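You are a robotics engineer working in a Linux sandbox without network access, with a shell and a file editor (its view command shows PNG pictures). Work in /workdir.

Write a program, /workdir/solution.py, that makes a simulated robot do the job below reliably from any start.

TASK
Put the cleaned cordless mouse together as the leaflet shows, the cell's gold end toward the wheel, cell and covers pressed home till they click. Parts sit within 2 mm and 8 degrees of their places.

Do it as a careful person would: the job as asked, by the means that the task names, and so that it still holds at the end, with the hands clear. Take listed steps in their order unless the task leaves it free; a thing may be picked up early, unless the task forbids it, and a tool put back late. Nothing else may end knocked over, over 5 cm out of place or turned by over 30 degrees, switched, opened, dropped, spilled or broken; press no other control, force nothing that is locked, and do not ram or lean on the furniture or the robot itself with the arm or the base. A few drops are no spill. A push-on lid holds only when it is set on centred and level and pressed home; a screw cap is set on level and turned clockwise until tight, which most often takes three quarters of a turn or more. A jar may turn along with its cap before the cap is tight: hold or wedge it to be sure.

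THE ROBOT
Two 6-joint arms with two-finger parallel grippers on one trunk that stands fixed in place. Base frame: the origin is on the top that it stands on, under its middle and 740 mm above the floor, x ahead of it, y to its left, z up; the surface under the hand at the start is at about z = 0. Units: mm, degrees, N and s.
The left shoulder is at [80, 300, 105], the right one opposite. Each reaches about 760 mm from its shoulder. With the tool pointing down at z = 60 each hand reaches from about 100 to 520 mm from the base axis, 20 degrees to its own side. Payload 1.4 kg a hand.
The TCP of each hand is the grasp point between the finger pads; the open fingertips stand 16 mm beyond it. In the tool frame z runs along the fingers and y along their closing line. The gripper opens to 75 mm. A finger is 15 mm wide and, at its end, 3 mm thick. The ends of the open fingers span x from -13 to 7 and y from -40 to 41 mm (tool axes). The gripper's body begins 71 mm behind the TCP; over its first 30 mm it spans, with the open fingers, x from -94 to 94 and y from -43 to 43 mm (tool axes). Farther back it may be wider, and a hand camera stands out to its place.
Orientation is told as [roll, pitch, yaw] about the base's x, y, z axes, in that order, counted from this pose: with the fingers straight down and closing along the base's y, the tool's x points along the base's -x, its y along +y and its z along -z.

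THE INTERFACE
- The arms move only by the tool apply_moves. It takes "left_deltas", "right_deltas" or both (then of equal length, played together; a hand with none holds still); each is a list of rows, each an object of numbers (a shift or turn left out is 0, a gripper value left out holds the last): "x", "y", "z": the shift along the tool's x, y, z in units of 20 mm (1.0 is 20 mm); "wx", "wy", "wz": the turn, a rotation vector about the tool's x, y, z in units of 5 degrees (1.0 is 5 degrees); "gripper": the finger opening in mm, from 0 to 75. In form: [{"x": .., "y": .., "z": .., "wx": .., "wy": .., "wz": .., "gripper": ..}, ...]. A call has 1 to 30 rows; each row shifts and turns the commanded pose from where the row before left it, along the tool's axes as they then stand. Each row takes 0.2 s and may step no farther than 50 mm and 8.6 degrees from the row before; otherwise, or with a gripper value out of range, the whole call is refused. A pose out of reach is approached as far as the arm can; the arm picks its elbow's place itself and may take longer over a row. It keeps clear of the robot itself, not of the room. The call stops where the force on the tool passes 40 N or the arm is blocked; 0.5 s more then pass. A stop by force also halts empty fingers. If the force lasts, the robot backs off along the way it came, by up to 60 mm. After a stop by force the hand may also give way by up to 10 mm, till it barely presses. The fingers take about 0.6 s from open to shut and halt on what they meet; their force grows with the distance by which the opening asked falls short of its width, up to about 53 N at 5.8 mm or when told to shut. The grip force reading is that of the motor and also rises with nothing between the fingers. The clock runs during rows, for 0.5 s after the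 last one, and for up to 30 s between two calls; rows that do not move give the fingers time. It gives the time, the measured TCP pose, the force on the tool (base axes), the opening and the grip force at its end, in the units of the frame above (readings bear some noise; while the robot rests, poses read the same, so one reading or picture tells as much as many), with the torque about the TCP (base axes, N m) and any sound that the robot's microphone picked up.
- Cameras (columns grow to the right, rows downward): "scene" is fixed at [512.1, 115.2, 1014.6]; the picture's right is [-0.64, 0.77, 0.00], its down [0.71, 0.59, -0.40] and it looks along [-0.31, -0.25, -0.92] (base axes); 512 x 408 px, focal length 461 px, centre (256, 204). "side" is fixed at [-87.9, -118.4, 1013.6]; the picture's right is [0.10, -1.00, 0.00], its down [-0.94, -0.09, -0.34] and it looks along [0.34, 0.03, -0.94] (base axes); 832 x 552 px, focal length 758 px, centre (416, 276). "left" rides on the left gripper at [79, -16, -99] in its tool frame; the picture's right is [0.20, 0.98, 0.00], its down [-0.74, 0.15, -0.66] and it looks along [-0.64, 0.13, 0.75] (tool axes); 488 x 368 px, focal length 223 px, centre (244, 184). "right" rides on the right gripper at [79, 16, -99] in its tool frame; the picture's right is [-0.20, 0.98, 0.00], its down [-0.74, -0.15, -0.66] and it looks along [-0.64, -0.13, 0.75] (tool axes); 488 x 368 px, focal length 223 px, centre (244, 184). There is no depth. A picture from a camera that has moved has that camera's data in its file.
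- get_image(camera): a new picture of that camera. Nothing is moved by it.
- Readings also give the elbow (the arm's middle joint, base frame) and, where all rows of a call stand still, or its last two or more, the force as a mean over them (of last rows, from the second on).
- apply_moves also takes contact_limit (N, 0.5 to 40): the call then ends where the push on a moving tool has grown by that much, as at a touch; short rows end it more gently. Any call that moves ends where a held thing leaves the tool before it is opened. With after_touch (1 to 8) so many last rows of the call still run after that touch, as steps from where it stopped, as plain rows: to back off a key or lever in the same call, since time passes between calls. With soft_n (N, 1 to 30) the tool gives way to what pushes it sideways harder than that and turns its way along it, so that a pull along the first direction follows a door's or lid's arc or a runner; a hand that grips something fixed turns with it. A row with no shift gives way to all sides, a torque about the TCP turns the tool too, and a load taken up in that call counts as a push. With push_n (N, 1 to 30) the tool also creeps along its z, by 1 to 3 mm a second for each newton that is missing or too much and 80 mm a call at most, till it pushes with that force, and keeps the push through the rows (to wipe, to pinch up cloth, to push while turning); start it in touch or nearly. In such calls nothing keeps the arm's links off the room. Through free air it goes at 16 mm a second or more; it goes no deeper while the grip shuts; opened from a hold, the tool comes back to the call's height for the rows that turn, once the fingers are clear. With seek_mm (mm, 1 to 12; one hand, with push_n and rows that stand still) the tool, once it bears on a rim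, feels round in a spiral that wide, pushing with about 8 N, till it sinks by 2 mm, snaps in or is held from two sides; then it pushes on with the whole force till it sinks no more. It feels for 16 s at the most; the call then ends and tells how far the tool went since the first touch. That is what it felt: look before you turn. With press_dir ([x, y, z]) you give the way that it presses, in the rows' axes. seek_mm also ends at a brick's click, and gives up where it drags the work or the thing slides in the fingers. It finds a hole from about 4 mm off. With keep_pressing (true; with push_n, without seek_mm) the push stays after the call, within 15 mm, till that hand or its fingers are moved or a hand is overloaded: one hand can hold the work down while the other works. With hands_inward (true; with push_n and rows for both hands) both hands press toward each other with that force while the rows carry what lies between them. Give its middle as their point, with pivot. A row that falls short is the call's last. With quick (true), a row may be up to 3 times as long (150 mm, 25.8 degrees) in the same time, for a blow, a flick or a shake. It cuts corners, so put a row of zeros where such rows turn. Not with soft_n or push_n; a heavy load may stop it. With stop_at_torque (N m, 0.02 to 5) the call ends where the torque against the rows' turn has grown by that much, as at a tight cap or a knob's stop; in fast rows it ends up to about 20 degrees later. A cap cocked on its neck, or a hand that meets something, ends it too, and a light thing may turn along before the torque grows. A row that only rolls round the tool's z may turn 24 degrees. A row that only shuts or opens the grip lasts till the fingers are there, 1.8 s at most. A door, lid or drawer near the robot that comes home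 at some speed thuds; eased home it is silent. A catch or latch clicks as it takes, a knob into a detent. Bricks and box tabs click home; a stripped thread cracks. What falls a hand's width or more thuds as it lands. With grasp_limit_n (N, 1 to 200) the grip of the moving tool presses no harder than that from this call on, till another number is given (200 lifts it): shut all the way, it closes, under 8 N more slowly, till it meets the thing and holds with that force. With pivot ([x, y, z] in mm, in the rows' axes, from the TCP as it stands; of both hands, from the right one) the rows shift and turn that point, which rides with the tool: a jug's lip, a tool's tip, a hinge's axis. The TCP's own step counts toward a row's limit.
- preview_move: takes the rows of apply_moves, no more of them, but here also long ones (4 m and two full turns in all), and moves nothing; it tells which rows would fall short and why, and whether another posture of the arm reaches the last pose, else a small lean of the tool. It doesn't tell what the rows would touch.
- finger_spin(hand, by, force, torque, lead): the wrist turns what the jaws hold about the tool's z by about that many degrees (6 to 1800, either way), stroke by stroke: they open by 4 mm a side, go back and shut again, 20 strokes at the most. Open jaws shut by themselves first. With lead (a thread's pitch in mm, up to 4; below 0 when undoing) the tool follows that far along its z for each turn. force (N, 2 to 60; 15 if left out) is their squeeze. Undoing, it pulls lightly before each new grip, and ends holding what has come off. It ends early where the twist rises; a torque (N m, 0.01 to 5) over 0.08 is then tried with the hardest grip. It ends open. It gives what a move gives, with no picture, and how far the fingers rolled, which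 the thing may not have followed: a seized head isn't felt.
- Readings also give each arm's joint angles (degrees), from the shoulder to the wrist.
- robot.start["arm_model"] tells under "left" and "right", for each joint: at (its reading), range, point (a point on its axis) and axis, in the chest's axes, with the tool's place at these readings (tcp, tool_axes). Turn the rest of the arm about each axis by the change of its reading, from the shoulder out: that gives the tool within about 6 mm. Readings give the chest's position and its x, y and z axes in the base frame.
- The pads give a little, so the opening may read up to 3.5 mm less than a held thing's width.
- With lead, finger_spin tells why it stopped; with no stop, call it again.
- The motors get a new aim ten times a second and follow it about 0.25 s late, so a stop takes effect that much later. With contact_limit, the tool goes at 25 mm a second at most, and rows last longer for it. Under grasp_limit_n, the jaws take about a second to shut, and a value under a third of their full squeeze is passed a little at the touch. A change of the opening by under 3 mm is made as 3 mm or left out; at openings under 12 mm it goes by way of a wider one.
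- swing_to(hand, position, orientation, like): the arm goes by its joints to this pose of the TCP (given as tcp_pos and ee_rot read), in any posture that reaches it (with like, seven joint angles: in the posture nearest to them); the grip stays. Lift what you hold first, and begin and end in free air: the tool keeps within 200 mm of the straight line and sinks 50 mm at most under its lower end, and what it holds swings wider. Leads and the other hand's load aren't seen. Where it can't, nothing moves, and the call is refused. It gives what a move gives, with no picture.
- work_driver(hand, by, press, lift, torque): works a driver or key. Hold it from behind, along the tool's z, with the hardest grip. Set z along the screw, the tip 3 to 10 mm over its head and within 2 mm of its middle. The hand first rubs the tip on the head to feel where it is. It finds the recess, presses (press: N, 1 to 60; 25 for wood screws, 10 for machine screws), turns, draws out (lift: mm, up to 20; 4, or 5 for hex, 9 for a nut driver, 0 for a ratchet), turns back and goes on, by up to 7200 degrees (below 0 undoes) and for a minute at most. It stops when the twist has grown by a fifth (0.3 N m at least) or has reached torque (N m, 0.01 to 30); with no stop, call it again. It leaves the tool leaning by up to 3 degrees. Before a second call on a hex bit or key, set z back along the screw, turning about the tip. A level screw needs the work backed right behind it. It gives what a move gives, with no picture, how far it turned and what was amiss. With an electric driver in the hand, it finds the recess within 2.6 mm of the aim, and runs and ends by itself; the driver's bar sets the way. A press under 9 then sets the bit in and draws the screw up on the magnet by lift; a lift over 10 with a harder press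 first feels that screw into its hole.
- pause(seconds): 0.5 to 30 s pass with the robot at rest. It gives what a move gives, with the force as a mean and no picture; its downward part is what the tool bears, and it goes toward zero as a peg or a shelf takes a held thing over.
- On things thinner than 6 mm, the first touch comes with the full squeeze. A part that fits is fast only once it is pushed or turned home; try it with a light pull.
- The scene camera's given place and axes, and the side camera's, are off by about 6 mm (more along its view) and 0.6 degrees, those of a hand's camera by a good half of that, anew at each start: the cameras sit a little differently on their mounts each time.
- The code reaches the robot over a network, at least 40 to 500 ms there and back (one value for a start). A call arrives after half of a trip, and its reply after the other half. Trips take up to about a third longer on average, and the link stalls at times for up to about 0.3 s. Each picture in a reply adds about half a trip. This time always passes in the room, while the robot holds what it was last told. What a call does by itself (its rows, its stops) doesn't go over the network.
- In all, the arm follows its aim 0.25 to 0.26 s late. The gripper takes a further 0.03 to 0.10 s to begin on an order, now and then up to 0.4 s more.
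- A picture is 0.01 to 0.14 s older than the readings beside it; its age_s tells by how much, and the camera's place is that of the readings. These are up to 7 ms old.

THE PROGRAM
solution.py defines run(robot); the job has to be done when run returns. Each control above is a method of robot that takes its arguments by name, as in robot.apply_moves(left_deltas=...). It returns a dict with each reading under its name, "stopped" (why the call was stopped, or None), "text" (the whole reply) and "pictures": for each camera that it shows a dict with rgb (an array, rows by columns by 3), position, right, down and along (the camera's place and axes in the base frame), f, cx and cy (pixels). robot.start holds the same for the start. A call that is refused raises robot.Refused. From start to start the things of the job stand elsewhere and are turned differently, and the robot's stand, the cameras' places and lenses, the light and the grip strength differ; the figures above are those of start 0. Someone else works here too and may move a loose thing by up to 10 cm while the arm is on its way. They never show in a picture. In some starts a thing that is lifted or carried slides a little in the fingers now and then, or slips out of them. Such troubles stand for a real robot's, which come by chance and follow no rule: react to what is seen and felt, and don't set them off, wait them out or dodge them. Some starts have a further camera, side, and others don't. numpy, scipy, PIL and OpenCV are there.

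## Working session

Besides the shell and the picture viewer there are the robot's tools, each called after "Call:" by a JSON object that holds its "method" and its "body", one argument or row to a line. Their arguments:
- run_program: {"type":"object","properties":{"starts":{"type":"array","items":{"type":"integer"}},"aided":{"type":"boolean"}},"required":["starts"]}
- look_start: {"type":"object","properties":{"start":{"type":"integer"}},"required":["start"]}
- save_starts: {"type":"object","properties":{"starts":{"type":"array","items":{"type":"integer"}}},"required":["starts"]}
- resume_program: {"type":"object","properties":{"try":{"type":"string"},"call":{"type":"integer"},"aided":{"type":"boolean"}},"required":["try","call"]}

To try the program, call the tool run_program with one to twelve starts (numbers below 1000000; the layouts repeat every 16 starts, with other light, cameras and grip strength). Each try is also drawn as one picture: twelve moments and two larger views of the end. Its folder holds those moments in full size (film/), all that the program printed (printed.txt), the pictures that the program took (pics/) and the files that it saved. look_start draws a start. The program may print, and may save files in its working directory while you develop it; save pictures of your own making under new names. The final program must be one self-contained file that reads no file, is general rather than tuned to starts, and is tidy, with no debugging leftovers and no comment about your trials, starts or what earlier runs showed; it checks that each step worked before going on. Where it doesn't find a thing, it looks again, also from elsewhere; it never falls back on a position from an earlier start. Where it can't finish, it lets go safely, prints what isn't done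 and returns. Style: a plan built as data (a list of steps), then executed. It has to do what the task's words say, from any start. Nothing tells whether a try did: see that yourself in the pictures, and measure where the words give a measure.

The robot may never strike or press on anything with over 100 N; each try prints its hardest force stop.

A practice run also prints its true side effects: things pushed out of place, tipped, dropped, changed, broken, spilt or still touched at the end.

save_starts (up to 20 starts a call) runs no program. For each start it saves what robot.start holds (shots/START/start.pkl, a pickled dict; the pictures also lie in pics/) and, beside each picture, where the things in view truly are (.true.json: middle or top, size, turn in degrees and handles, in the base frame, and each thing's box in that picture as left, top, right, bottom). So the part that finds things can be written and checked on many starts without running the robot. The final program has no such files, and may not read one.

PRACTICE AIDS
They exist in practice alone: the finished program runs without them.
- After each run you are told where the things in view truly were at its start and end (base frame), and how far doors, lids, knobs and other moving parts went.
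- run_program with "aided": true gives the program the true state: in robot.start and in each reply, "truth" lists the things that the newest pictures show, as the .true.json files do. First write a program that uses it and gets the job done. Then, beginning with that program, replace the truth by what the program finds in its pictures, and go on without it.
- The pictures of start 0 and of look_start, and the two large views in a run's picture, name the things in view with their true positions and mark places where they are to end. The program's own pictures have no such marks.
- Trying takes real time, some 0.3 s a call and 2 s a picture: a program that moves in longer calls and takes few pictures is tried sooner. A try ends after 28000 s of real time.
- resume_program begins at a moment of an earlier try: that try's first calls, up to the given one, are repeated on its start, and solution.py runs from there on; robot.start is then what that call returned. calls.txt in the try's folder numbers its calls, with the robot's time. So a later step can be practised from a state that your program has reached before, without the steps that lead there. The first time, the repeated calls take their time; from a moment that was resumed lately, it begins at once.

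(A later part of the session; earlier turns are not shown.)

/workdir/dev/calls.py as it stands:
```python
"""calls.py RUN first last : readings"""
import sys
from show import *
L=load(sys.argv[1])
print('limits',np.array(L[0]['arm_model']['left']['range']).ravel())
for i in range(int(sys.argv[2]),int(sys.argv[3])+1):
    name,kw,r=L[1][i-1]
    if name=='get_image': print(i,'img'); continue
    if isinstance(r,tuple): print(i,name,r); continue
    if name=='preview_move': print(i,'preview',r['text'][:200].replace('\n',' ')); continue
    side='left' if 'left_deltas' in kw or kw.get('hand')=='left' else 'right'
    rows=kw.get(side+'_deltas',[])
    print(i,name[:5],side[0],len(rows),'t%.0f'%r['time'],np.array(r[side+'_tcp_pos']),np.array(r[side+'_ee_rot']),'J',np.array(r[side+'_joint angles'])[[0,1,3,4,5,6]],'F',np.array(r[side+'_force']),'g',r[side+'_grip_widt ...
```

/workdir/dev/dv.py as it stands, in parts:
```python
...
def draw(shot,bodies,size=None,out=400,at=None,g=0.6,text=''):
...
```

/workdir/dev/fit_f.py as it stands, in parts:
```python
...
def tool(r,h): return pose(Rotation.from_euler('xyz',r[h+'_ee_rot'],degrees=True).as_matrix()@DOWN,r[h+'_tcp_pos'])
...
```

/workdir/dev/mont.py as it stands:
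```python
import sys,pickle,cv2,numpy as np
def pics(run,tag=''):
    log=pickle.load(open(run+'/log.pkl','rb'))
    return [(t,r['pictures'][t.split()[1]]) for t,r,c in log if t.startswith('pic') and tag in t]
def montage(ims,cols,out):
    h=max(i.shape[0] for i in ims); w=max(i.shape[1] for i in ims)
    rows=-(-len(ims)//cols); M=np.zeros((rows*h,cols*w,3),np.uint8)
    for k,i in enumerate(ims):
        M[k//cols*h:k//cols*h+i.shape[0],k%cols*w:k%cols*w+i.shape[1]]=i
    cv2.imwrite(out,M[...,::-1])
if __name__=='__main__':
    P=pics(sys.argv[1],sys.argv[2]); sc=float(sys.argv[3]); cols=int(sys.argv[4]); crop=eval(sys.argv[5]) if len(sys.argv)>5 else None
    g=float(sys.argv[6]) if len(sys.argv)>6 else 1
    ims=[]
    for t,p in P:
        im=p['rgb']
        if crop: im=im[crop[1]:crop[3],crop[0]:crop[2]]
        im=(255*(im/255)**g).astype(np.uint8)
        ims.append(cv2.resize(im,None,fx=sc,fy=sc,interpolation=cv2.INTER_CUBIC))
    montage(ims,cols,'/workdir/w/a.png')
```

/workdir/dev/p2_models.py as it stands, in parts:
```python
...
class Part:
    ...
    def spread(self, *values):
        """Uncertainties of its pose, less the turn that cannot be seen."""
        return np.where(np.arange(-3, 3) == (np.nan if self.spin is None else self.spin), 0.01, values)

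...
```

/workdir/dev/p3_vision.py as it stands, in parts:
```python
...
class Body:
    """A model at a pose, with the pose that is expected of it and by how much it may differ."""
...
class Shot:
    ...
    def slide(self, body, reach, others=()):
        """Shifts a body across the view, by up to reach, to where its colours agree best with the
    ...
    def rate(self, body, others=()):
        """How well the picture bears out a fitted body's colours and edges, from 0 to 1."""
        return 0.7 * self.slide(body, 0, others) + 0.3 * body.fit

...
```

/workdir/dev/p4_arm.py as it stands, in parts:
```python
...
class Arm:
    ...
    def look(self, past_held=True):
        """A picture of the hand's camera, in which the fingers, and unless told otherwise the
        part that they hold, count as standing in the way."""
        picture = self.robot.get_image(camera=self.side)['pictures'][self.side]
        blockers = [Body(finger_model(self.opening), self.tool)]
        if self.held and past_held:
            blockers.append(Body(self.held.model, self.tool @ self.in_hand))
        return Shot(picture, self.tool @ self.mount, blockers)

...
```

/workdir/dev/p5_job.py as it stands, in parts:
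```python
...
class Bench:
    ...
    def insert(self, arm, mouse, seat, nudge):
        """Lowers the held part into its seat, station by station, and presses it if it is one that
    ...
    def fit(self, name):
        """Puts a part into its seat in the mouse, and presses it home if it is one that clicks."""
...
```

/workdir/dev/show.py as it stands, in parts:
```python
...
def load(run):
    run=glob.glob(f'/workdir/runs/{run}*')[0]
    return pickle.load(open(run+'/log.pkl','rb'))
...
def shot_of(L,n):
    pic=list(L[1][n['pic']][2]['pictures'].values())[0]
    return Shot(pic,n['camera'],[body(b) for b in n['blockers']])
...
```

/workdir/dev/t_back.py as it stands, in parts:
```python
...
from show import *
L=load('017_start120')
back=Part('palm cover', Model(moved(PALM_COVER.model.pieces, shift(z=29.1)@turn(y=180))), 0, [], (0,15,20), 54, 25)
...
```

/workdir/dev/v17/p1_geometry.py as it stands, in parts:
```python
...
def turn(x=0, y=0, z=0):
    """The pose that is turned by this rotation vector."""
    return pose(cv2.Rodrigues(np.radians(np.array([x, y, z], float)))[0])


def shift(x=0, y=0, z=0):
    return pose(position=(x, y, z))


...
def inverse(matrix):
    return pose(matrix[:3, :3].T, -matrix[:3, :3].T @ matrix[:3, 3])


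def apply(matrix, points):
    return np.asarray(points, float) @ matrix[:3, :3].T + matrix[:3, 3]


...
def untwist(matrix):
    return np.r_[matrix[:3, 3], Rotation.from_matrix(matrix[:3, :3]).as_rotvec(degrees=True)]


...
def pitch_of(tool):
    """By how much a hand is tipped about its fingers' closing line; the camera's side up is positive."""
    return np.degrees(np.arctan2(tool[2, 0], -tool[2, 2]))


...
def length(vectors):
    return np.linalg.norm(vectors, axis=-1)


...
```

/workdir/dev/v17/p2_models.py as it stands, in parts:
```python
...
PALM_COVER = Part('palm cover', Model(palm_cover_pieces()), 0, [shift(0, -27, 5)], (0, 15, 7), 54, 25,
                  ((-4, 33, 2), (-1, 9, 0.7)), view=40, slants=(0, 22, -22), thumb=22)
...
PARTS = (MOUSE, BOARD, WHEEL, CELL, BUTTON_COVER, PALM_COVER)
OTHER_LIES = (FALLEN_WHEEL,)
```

View /workdir/w/a.png

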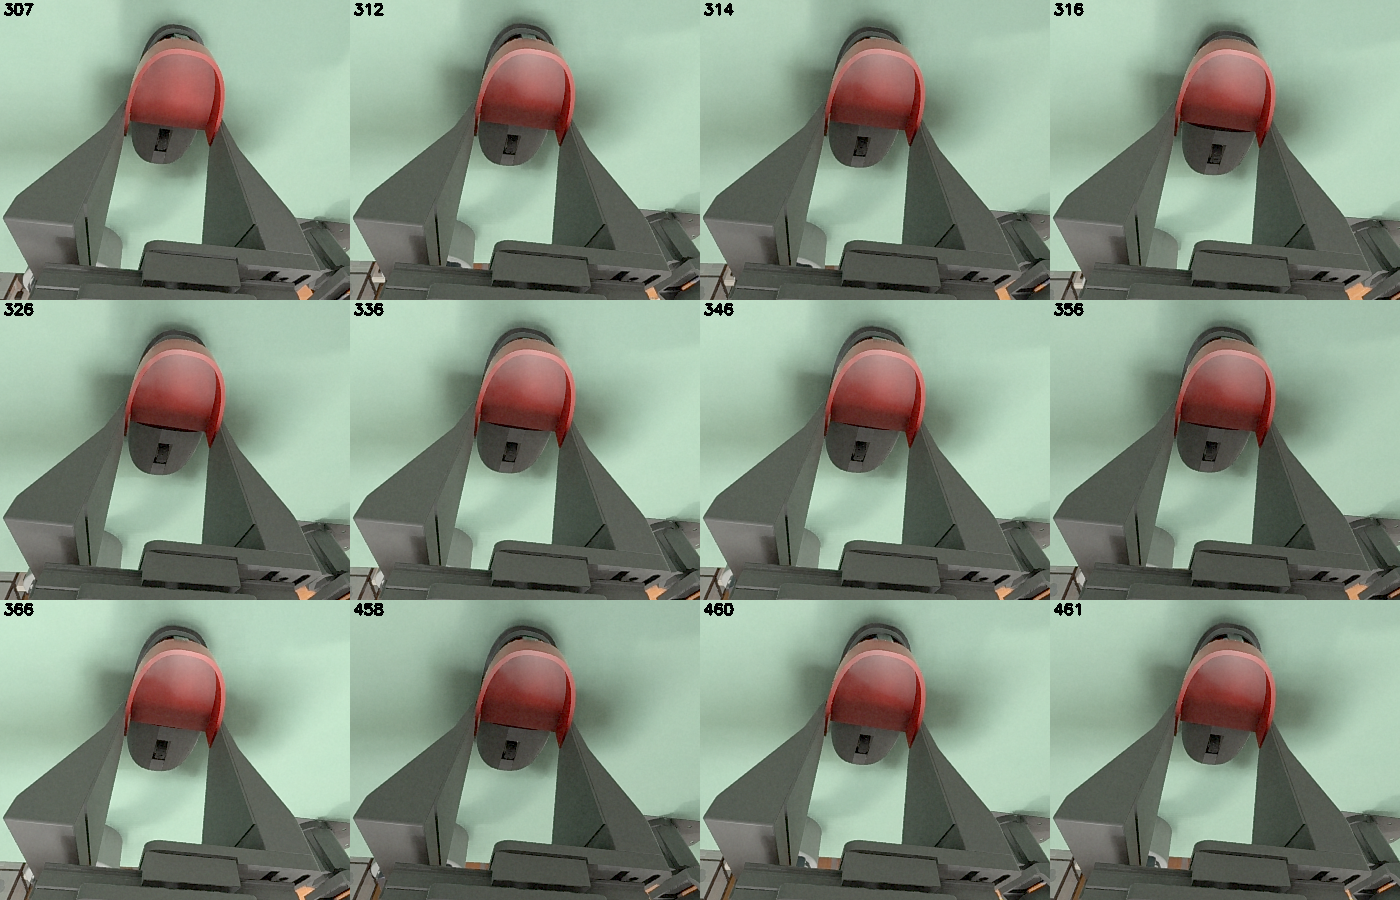

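```bash
cd /workdir/dev; export OMP_NUM_THREADS=1; cat > t_feel.py <<'EOF'
from dv import *
from show import *
import os
def part_of(b): return next(p for p in PARTS+OTHER_LIES if len(p.model.pieces)==len(b[0]) and p.model.pieces[0][1]==b[0][0][1])
for d in sorted(glob.glob('/workdir/runs/'+sys.argv[1])):
    L=load(os.path.basename(d))
    for n in L[2]:
        if n['kind']=='feel':
            p=part_of(n['bodies'][0])
            if p.name not in sys.argv[2]: continue
            s=shot_of(L,n); tool=s.blockers[0].pose; behind=s.blockers[1:]
            base=n['bodies'][0][3]; out=[]; t=time.time()
            sign=np.sign((inverse(tool)@base)[0,3])
            for swing in (0,-20,20,40,60,75,90,105,120,135):
                place=tool@shift(z=12)@turn(y=-sign*swing)@shift(z=-12)@inverse(tool)@base
                b=Body(p.model,place,p.spread(1,3,3,6,2,3),place); s.slide(b,8,behind); s.fit([b])
                off=untwist(inverse(place)@b.pose)
                out.append(f'{s.rate(b,behind):.2f}/{length(off[:3]):.0f}')
            print(d[-3:],n['call'],p.name[:4],int(sign),*out,'%.1fs'%(time.time()-t))
EOF
python3 t_feel.py '017_start1[12][0-5]' 'palm cover,button cover'
```

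```text
112 338 butt 1 0.75/1 0.62/3 0.75/7 0.49/5 0.32/2 0.24/0 0.23/2 0.26/1 0.25/2 0.43/7 2.2s
112 364 butt -1 0.79/6 0.53/4 0.57/3 0.50/1 0.52/7 0.41/6 0.37/6 0.31/1 0.31/3 0.30/4 2.0s
112 368 butt -1 0.85/2 0.65/10 0.76/7 0.45/2 0.49/6 0.38/6 0.36/5 0.34/4 0.34/4 0.33/6 4.5s
112 429 palm 1 0.69/1 0.64/4 0.66/5 0.52/4 0.52/9 0.33/5 0.29/2 0.30/1 0.34/2 0.50/7 1.9s
112 452 palm 1 0.79/2 0.63/1 0.70/3 0.66/5 0.64/7 0.47/8 0.34/2 0.33/1 0.42/5 0.43/6 2.0s
112 456 palm 1 0.76/0 0.64/2 0.65/3 0.59/4 0.56/6 0.45/6 0.41/4 0.45/3 0.50/3 0.48/6 5.1s
113 151 butt -1 0.83/2 0.57/5 0.57/2 0.49/5 0.49/6 0.43/7 0.42/6 0.38/5 0.35/4 0.33/5 2.4s
113 155 butt -1 0.85/0 0.61/7 0.59/7 0.44/3 0.52/7 0.50/8 0.46/7 0.37/4 0.40/5 0.38/1 4.6s
113 181 palm 1 0.84/0 0.69/1 0.83/7 0.67/5 0.63/8 0.38/2 0.34/2 0.33/1 0.35/1 0.57/7 1.8s
113 185 palm 1 0.77/0 0.68/2 0.71/4 0.60/3 0.63/7 0.57/12 0.32/3 0.43/3 0.43/4 0.51/7 4.3s
113 209 palm 1 0.64/6 0.57/2 0.53/4 0.56/5 0.56/8 0.54/10 0.42/5 0.42/4 0.47/4 0.50/5 4.2s
113 234 palm 1 0.71/2 0.73/3 0.69/2 0.65/4 0.63/8 0.40/5 0.33/2 0.30/1 0.34/2 0.34/1 1.7s
114 226 butt 1 0.75/0 0.69/4 0.74/6 0.50/4 0.33/2 0.25/2 0.23/2 0.22/0 0.25/4 0.51/7 1.9s
114 248 butt -1 0.69/7 0.49/3 0.53/2 0.45/6 0.37/4 0.41/5 0.36/4 0.33/4 0.29/4 0.29/5 2.0s
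114 253 butt -1 0.79/4 0.47/6 0.79/4 0.52/4 0.43/7 0.42/7 0.41/6 0.41/6 0.44/1 0.37/5 4.1s
114 291 palm 1 0.77/1 0.71/5 0.60/2 0.51/5 0.54/7 0.47/10 0.33/1 0.33/0 0.34/0 0.38/4 1.7s
114 314 palm -1 0.68/2 0.50/3 0.57/1 0.47/3 0.63/6 0.40/5 0.44/4 0.37/4 0.32/3 0.28/1 1.7s
114 319 palm -1 0.73/1 0.59/8 0.67/6 0.43/1 0.51/4 0.40/6 0.39/4 0.35/2 0.32/1 0.29/1 4.4s
115 161 butt 1 0.82/0 0.81/5 0.83/7 0.56/5 0.40/3 0.36/1 0.33/1 0.30/1 0.31/4 0.58/6 1.9s
115 166 butt 1 0.63/1 0.55/2 0.52/2 0.47/6 0.23/4 0.19/4 0.17/4 0.22/5 0.21/3 0.50/7 4.2s
115 215 butt 1 0.68/4 0.53/3 0.57/3 0.51/5 0.49/7 0.48/10 0.31/4 0.35/5 0.35/4 0.41/8 4.3s
115 216 butt 1 0.68/1 0.58/2 0.57/2 0.51/5 0.47/6 0.43/8 0.30/6 0.38/5 0.43/6 0.44/8 4.3s
115 267 palm -1 0.83/1 0.61/3 0.63/1 0.51/2 0.63/5 0.44/5 0.39/2 0.38/2 0.34/2 0.33/4 1.8s
115 271 palm -1 0.80/0 0.63/7 0.58/1 0.48/0 0.51/4 0.44/5 0.40/2 0.41/2 0.41/3 0.37/4 4.6s
120 179 butt -1 0.84/1 0.70/6 0.74/5 0.54/2 0.51/3 0.45/1 0.39/7 0.34/5 0.36/4 0.31/4 2.2s
120 184 butt -1 0.81/0 0.67/7 0.72/8 0.36/3 0.39/1 0.39/1 0.40/3 0.44/1 0.40/2 0.39/3 4.5s
120 221 palm -1 0.70/6 0.60/3 0.55/1 0.52/5 0.40/5 0.41/5 0.36/2 0.31/3 0.27/1 0.23/1 1.8s
120 225 palm -1 0.79/3 0.61/8 0.52/1 0.46/2 0.39/4 0.36/4 0.41/4 0.39/5 0.34/6 0.27/3 4.7s
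120 253 palm -1 0.78/1 0.61/1 0.61/1 0.48/4 0.59/2 0.54/7 0.41/3 0.38/2 0.36/3 0.33/3 1.8s
120 257 palm -1 0.46/7 0.39/6 0.38/7 0.34/6 0.39/8 0.35/6 0.33/5 0.20/3 0.24/1 0.25/1 4.5s
120 302 palm 1 0.66/2 0.63/4 0.58/2 0.67/2 0.57/7 0.54/1 0.55/3 0.50/3 0.59/5 0.39/3 1.7s
120 307 palm 1 0.60/0 0.57/5 0.54/1 0.56/2 0.54/7 0.53/12 0.34/4 0.39/3 0.42/5 0.38/6 4.8s
120 383 palm 1 0.53/0 0.51/4 0.47/2 0.48/4 0.50/6 0.47/10 0.33/5 0.29/2 0.34/3 0.32/4 5.3s
120 461 palm 1 0.51/6 0.49/5 0.46/10 0.29/3 0.34/4 0.35/6 0.31/3 0.32/5 0.35/6 0.24/3 4.8s
121 164 butt -1 0.85/5 0.57/5 0.77/10 0.54/1 0.44/2 0.42/2 0.42/2 0.35/6 0.30/3 0.27/3 2.2s
121 169 butt -1 0.87/0 0.66/9 0.77/10 0.47/3 0.46/4 0.44/5 0.42/7 0.32/6 0.29/6 0.28/6 4.4s
121 200 palm -1 0.79/1 0.55/4 0.56/1 0.53/2 0.47/5 0.44/5 0.42/5 0.37/5 0.32/3 0.30/4 1.8s
121 204 palm -1 0.75/0 0.52/3 0.58/2 0.57/0 0.44/4 0.43/3 0.38/1 0.37/1 0.33/2 0.32/3 4.3s
123 166 butt -1 0.85/1 0.60/5 0.75/5 0.51/4 0.52/4 0.47/8 0.39/5 0.32/4 0.32/4 0.29/4 2.1s
123 170 butt -1 0.81/1 0.56/7 0.81/6 0.44/2 0.48/7 0.44/7 0.39/5 0.37/5 0.36/5 0.35/5 4.4s
123 205 palm 1 0.85/1 0.70/1 0.75/5 0.67/4 0.63/7 0.39/3 0.36/2 0.32/1 0.34/1 0.58/8 1.9s
123 209 palm 1 0.70/1 0.64/2 0.62/3 0.57/4 0.56/7 0.39/4 0.34/3 0.29/2 0.38/2 0.38/4 4.6s
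123 247 palm 1 0.49/4 0.49/3 0.43/7 0.47/5 0.47/6 0.31/4 0.31/3 0.34/3 0.41/3 0.46/3 4.6s
125 189 butt -1 0.80/2 0.51/2 0.47/5 0.31/1 0.32/1 0.32/3 0.32/4 0.33/6 0.26/4 0.19/1 2.0s
125 216 butt -1 0.83/0 0.58/8 0.55/7 0.48/6 0.50/7 0.48/8 0.42/6 0.37/5 0.33/4 0.33/4 2.1s
125 220 butt -1 0.83/0 0.60/7 0.58/7 0.46/0 0.48/6 0.47/8 0.43/8 0.37/5 0.33/5 0.36/2 4.3s
125 238 butt -1 0.79/0 0.61/7 0.56/7 0.38/3 0.49/7 0.47/7 0.46/7 0.36/3 0.35/5 0.34/1 4.3s
125 283 palm -1 0.77/1 0.63/6 0.57/0 0.50/4 0.59/5 0.40/4 0.36/2 0.38/2 0.33/2 0.28/1 1.8s
125 288 palm -1 0.78/0 0.65/7 0.55/3 0.44/3 0.58/5 0.39/5 0.36/3 0.34/1 0.36/4 0.24/1 4.6s
```

```bash
cd /workdir/dev; export OMP_NUM_THREADS=1; awk '$1>=205 && $1<=307' ../runs/017_start120/notes.txt | grep -vE " (near|track) " | cut -c1-150; python3 - <<'EOF'
import sys; sys.path.insert(0,'/workdir/dev')
from dv import *
from show import *
L=load('017_start120')
ims=[]
for i,c in enumerate(L[1]):
    if c[0]=='get_image' and 250<i<303:
        ims.append((i+1,list(c[2]['pictures'].values())[0]['rgb']))
print([i for i,_ in ims])
sel=[x for x in ims if x[1].shape[1]==488]
out=[]
for i,im in sel[:12]:
    im=cv2.resize((255*(im/255)**.6).astype(np.uint8)[20:320,70:420],(350,300)); cv2.putText(im,str(i),(3,14),0,.5,(0,0,0),2); out.append(im)
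montage(out,4,'/workdir/w/a.png')
EOF
```

```text
211 go to palm cover right 1 0 0 2.00
212 spot palm cover False 0.72 0.55 <301.6 -152.9 4.6 yaw 134.2 tilt 3.3>
219 gripped 53.20 [-4.2 3.9 0.3]
221 feel 0.69 0.57 [-0.8 -3.4 -2.6 4.8 0.1 0.5]
224 spot mouse False 0.76 0.78 <212.3 -24.7 0.8 yaw 90.4 tilt 3.6>
225 feel 0.79 0.80 [-0.4 -2.6 -1.6 -1.7 2.4 -1.5]
225 TROUBLE the palm cover has slid in the fingers
230 set down palm cover <230.0 60.0 0.0 yaw 49.7 tilt 0.0>
234 bring palm cover 8.53 0.00
241 go to palm cover left 1 0 0 8.53
242 spot palm cover False 0.83 0.85 <235.0 58.6 -0.5 yaw 52.2 tilt 0.6>
251 gripped 52.90 [2.1 -1.4 -2.6]
253 feel 0.78 0.74 [-0.4 -0.5 0.1 0.4 0.5 -0.7]
256 spot mouse False 0.70 0.66 <212.5 -48.8 3.6 yaw 89.6 tilt 0.5>
257 feel 0.41 0.27 [-0.1 7.2 13.1 -71.1 -0.5 1.9]
257 TROUBLE the palm cover lies badly in the fingers
262 set down palm cover <230.0 40.0 0.0 yaw 90.7 tilt 0.0>
266 bring palm cover 42.33 25.00
269 go to palm cover left 1 -10 0 42.33
270 spot palm cover False 0.64 0.51 <237.7 43.5 11.7 yaw -92.5 tilt 1.7>
270 bring palm cover 44.73 25.00
278 go to palm cover right 1 10 0 44.73
279 spot palm cover False 0.71 0.69 <243.1 44.6 19.4 yaw -80.7 tilt 4.6>
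279 bring palm cover 47.01 25.00
286 go to palm cover left -1 0 0 47.01
287 spot palm cover False 0.62 0.44 <235.9 44.3 12.6 yaw -85.0 tilt 2.1>
300 gripped 53.00 [-4.2 3.7 -3.7]
302 feel 0.66 0.57 [0.8 1.4 1.8 1.3 -1.6 0.2]
306 spot mouse False 0.72 0.89 <209.4 -47.0 2.8 yaw 89.9 tilt 5.1>
307 feel 0.65 0.59 [0.4 0.1 -0.2 0.1 -1.5 0.6]
307 station 33 [4.3 -1.3 -8.9 -0.7 4.5 -0.6]
[253, 256, 257, 260, 270, 279, 287, 290, 292, 296, 299, 302]
```

View /workdir/w/a.png

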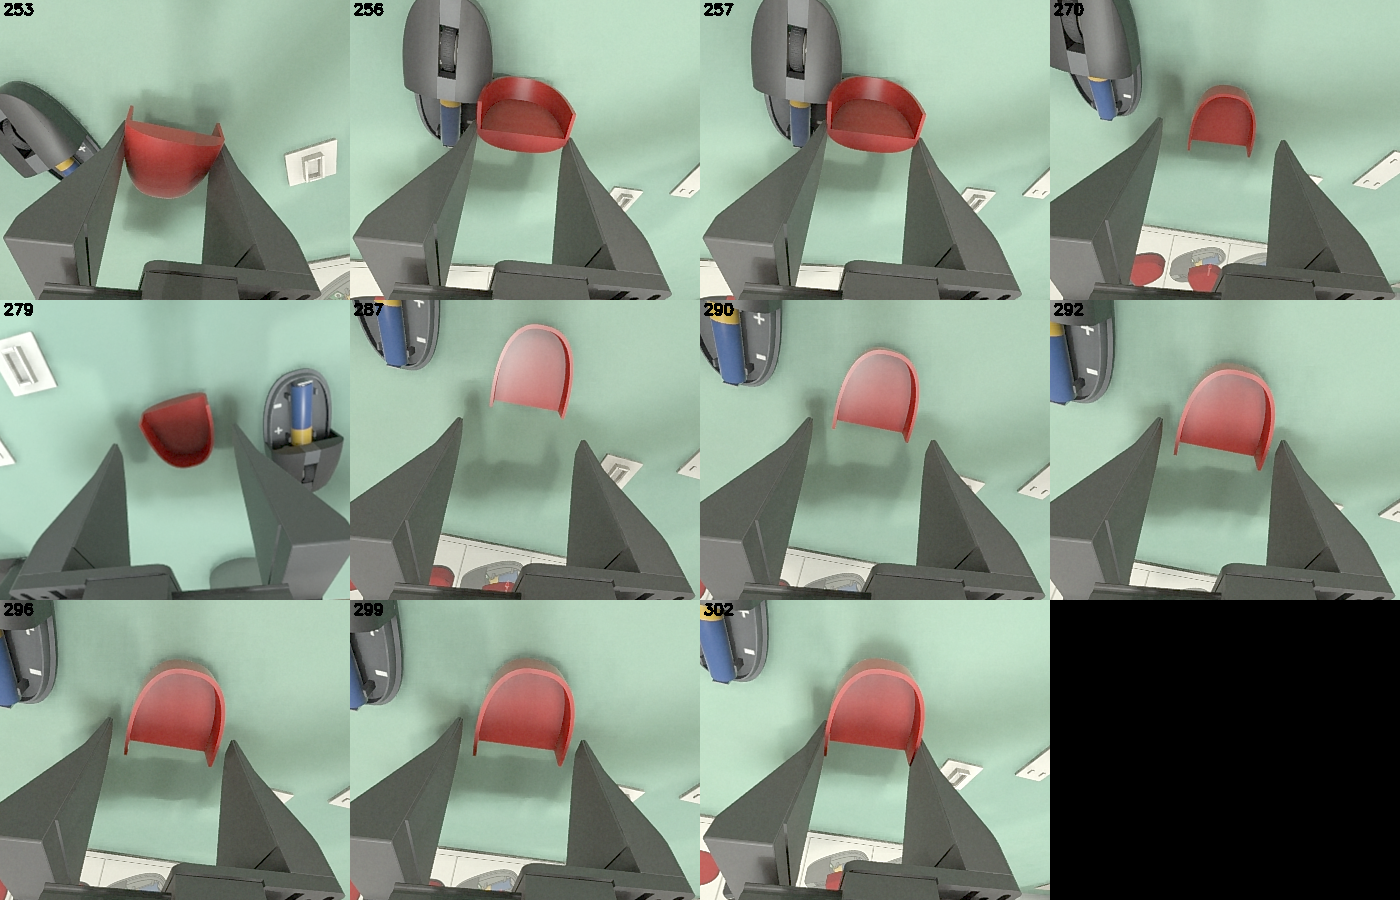

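```bash
cd /workdir/dev; export OMP_NUM_THREADS=1; cat > t_feel2.py <<'EOF'
from dv import *
from show import *
L=load('017_start120'); p=PALM_COVER
n0=[n for n in L[2] if n['call']==253 and n['kind']=='feel'][0]; n=[n for n in L[2] if n['call']==257 and n['kind']=='feel'][0]
in_hand=inverse(n0['blockers'][0][1])@n0['bodies'][0][1]
s=shot_of(L,n); tool=s.blockers[0].pose; behind=s.blockers[1:]; res=[]
print(untwist(in_hand), pitch_of(tool))
for swing in range(-160,161,20):
    place=tool@shift(z=12)@turn(y=swing)@shift(z=-12)@in_hand
    t=time.time(); b=Body(p.model,place,p.spread(1,5,5,10,2,3),place); sc=s.slide(b,20,behind); t1=time.time(); b.expected=None; s.fit([b],(6,4,3,2,1.5,1.5)); r=s.rate(b,behind)
    print(swing, round(sc,2), round(r,2), round(b.fit,2), untwist(inverse(place)@b.pose), 'hinge in part', apply(inverse(b.pose)@tool,(0,0,12)), '%.2f %.2f'%(t1-t,time.time()-t1)); res.append((r,b))
res.sort(key=lambda x:-x[0])
montage([draw(s,[b],110,400,text=str(r)) for r,b in res[:3]],3,'/workdir/w/a.png')
EOF
python3 t_feel2.py; python3 calls.py 017_start120 250 262
```

```text
[ -13.11   -0.4    20.12 -126.   -127.64   -0.03] 0.9743919942109596
-160 0.7 0.54 0.19 [ 1.69  1.38 -5.71 -2.5   1.09 -0.6 ] hinge in part [-1.91 11.17 14.2 ] 0.04 0.70
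-140 0.6 0.46 0.14 [ 3.93  1.96 -6.31  1.15 -0.42 -0.93] hinge in part [-3.85 11.44 14.13] 0.03 0.59
-120 0.65 0.64 0.48 [-0.3   1.67  9.15  6.29 -3.43  2.89] hinge in part [ 0.93 11.27 -2.42] 0.03 0.60
-100 0.71 0.69 0.47 [-0.86  6.46 13.04 -5.82  1.06  2.87] hinge in part [ 1.45  7.12 -4.29] 0.04 0.58
-80 0.64 0.53 0.32 [-0.12  8.09  6.32  3.36 -2.73  2.28] hinge in part [0.56 5.15 1.38] 0.03 0.57
-60 0.64 0.54 0.3 [-0.84 14.19  2.8  13.49 -0.2   0.45] hinge in part [1.02 0.22 5.31] 0.03 0.42
-40 0.65 0.52 0.16 [ 1.28 20.52 -3.98  6.49 -0.24 -0.02] hinge in part [-1.06 -5.94 12.76] 0.03 0.40
-20 0.56 0.53 0.2 [ 0.74 16.95 -4.92 -7.87 -0.44  0.77] hinge in part [-0.54 -5.51 12.31] 0.04 0.42
0 0.57 0.44 0.07 [  0.99  14.4  -12.94  -3.74  -0.22   0.81] hinge in part [-0.78 -2.58 20.85] 0.04 0.48
20 0.62 0.46 0.11 [ -0.28   7.38 -19.     7.89   0.25   1.1 ] hinge in part [ 0.47  9.44 25.97] 0.03 0.51
40 0.65 0.57 0.38 [ -1.54   1.01 -15.92   8.5    1.96  -1.22] hinge in part [ 0.62 15.6  21.92] 0.02 0.47
60 0.65 0.81 0.84 [ -0.95  -1.63 -22.15  24.6    2.55  -0.48] hinge in part [-0.23 26.03 21.29] 0.02 0.47
80 0.82 0.82 0.84 [ -0.78 -10.89 -15.45   5.88   2.16  -0.67] hinge in part [-0.19 26.34 20.89] 0.02 0.47
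100 0.74 0.81 0.79 [ -0.84 -17.13  -6.24 -13.12   1.66  -1.36] hinge in part [-0.18 26.28 20.79] 0.03 0.50
120 0.69 0.54 0.21 [  1.95 -14.02  -2.07  -0.82   0.55  -1.33] hinge in part [-2.52 27.   10.46] 0.03 0.51
140 0.68 0.52 0.17 [ 1.57 -5.88  0.89  3.96 -0.63 -1.47] hinge in part [-1.83 19.46  5.81] 0.03 0.41
160 0.71 0.55 0.2 [ 0.64 -1.57  1.74  2.64 -0.25 -1.55] hinge in part [-0.85 15.    5.6 ] 0.03 0.40
limits [-148.  173.  -88.  118.    0.    0.    2.  175.  -88.   88.    2.  178. -118.  118.]
250 img
251 apply l 4 t497 [222.5  67.6  23.4] [ -1.9   2.6 -36.1] J [ 51.2  17.7 108.2  56.1  87.5  15.1] F [ 1.7 -1.3  0.6] g 52.9   
252 apply l 10 t499 [222.5  68.6  53.1] [ -1.7   3.  -36.2] J [ 51.2  15.9 103.6  63.   87.6  15. ] F [-0.5 -0.2 -2. ] g 52.9   
253 img
254 preview every row is in reach
255 apply l 22 t505 [217.9  -1.7  73.9] [4.9 3.6 3.5] J [55.8 26.  85.  75.  89.5 59.1] F [-0.3  2.5  2.6] g 53.0   
256 img
257 img
258 preview every row is in reach
259 apply l 24 t527 [284.1 357.6 119.9] [-2.2  1.  17. ] J [-16.2   1.6 104.4  75.   87.8   0.8] F [3.4 0.4 0.3] g 53.0   
260 img
261 preview every row is in reach
262 apply l 23 t533 [215.   39.9  62.9] [-0.4  2.   3.7] J [ 51.3  13.9 103.6  63.3  88.1  55. ] F [ 2.2 -0.7 17.1] g 53.0   
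```

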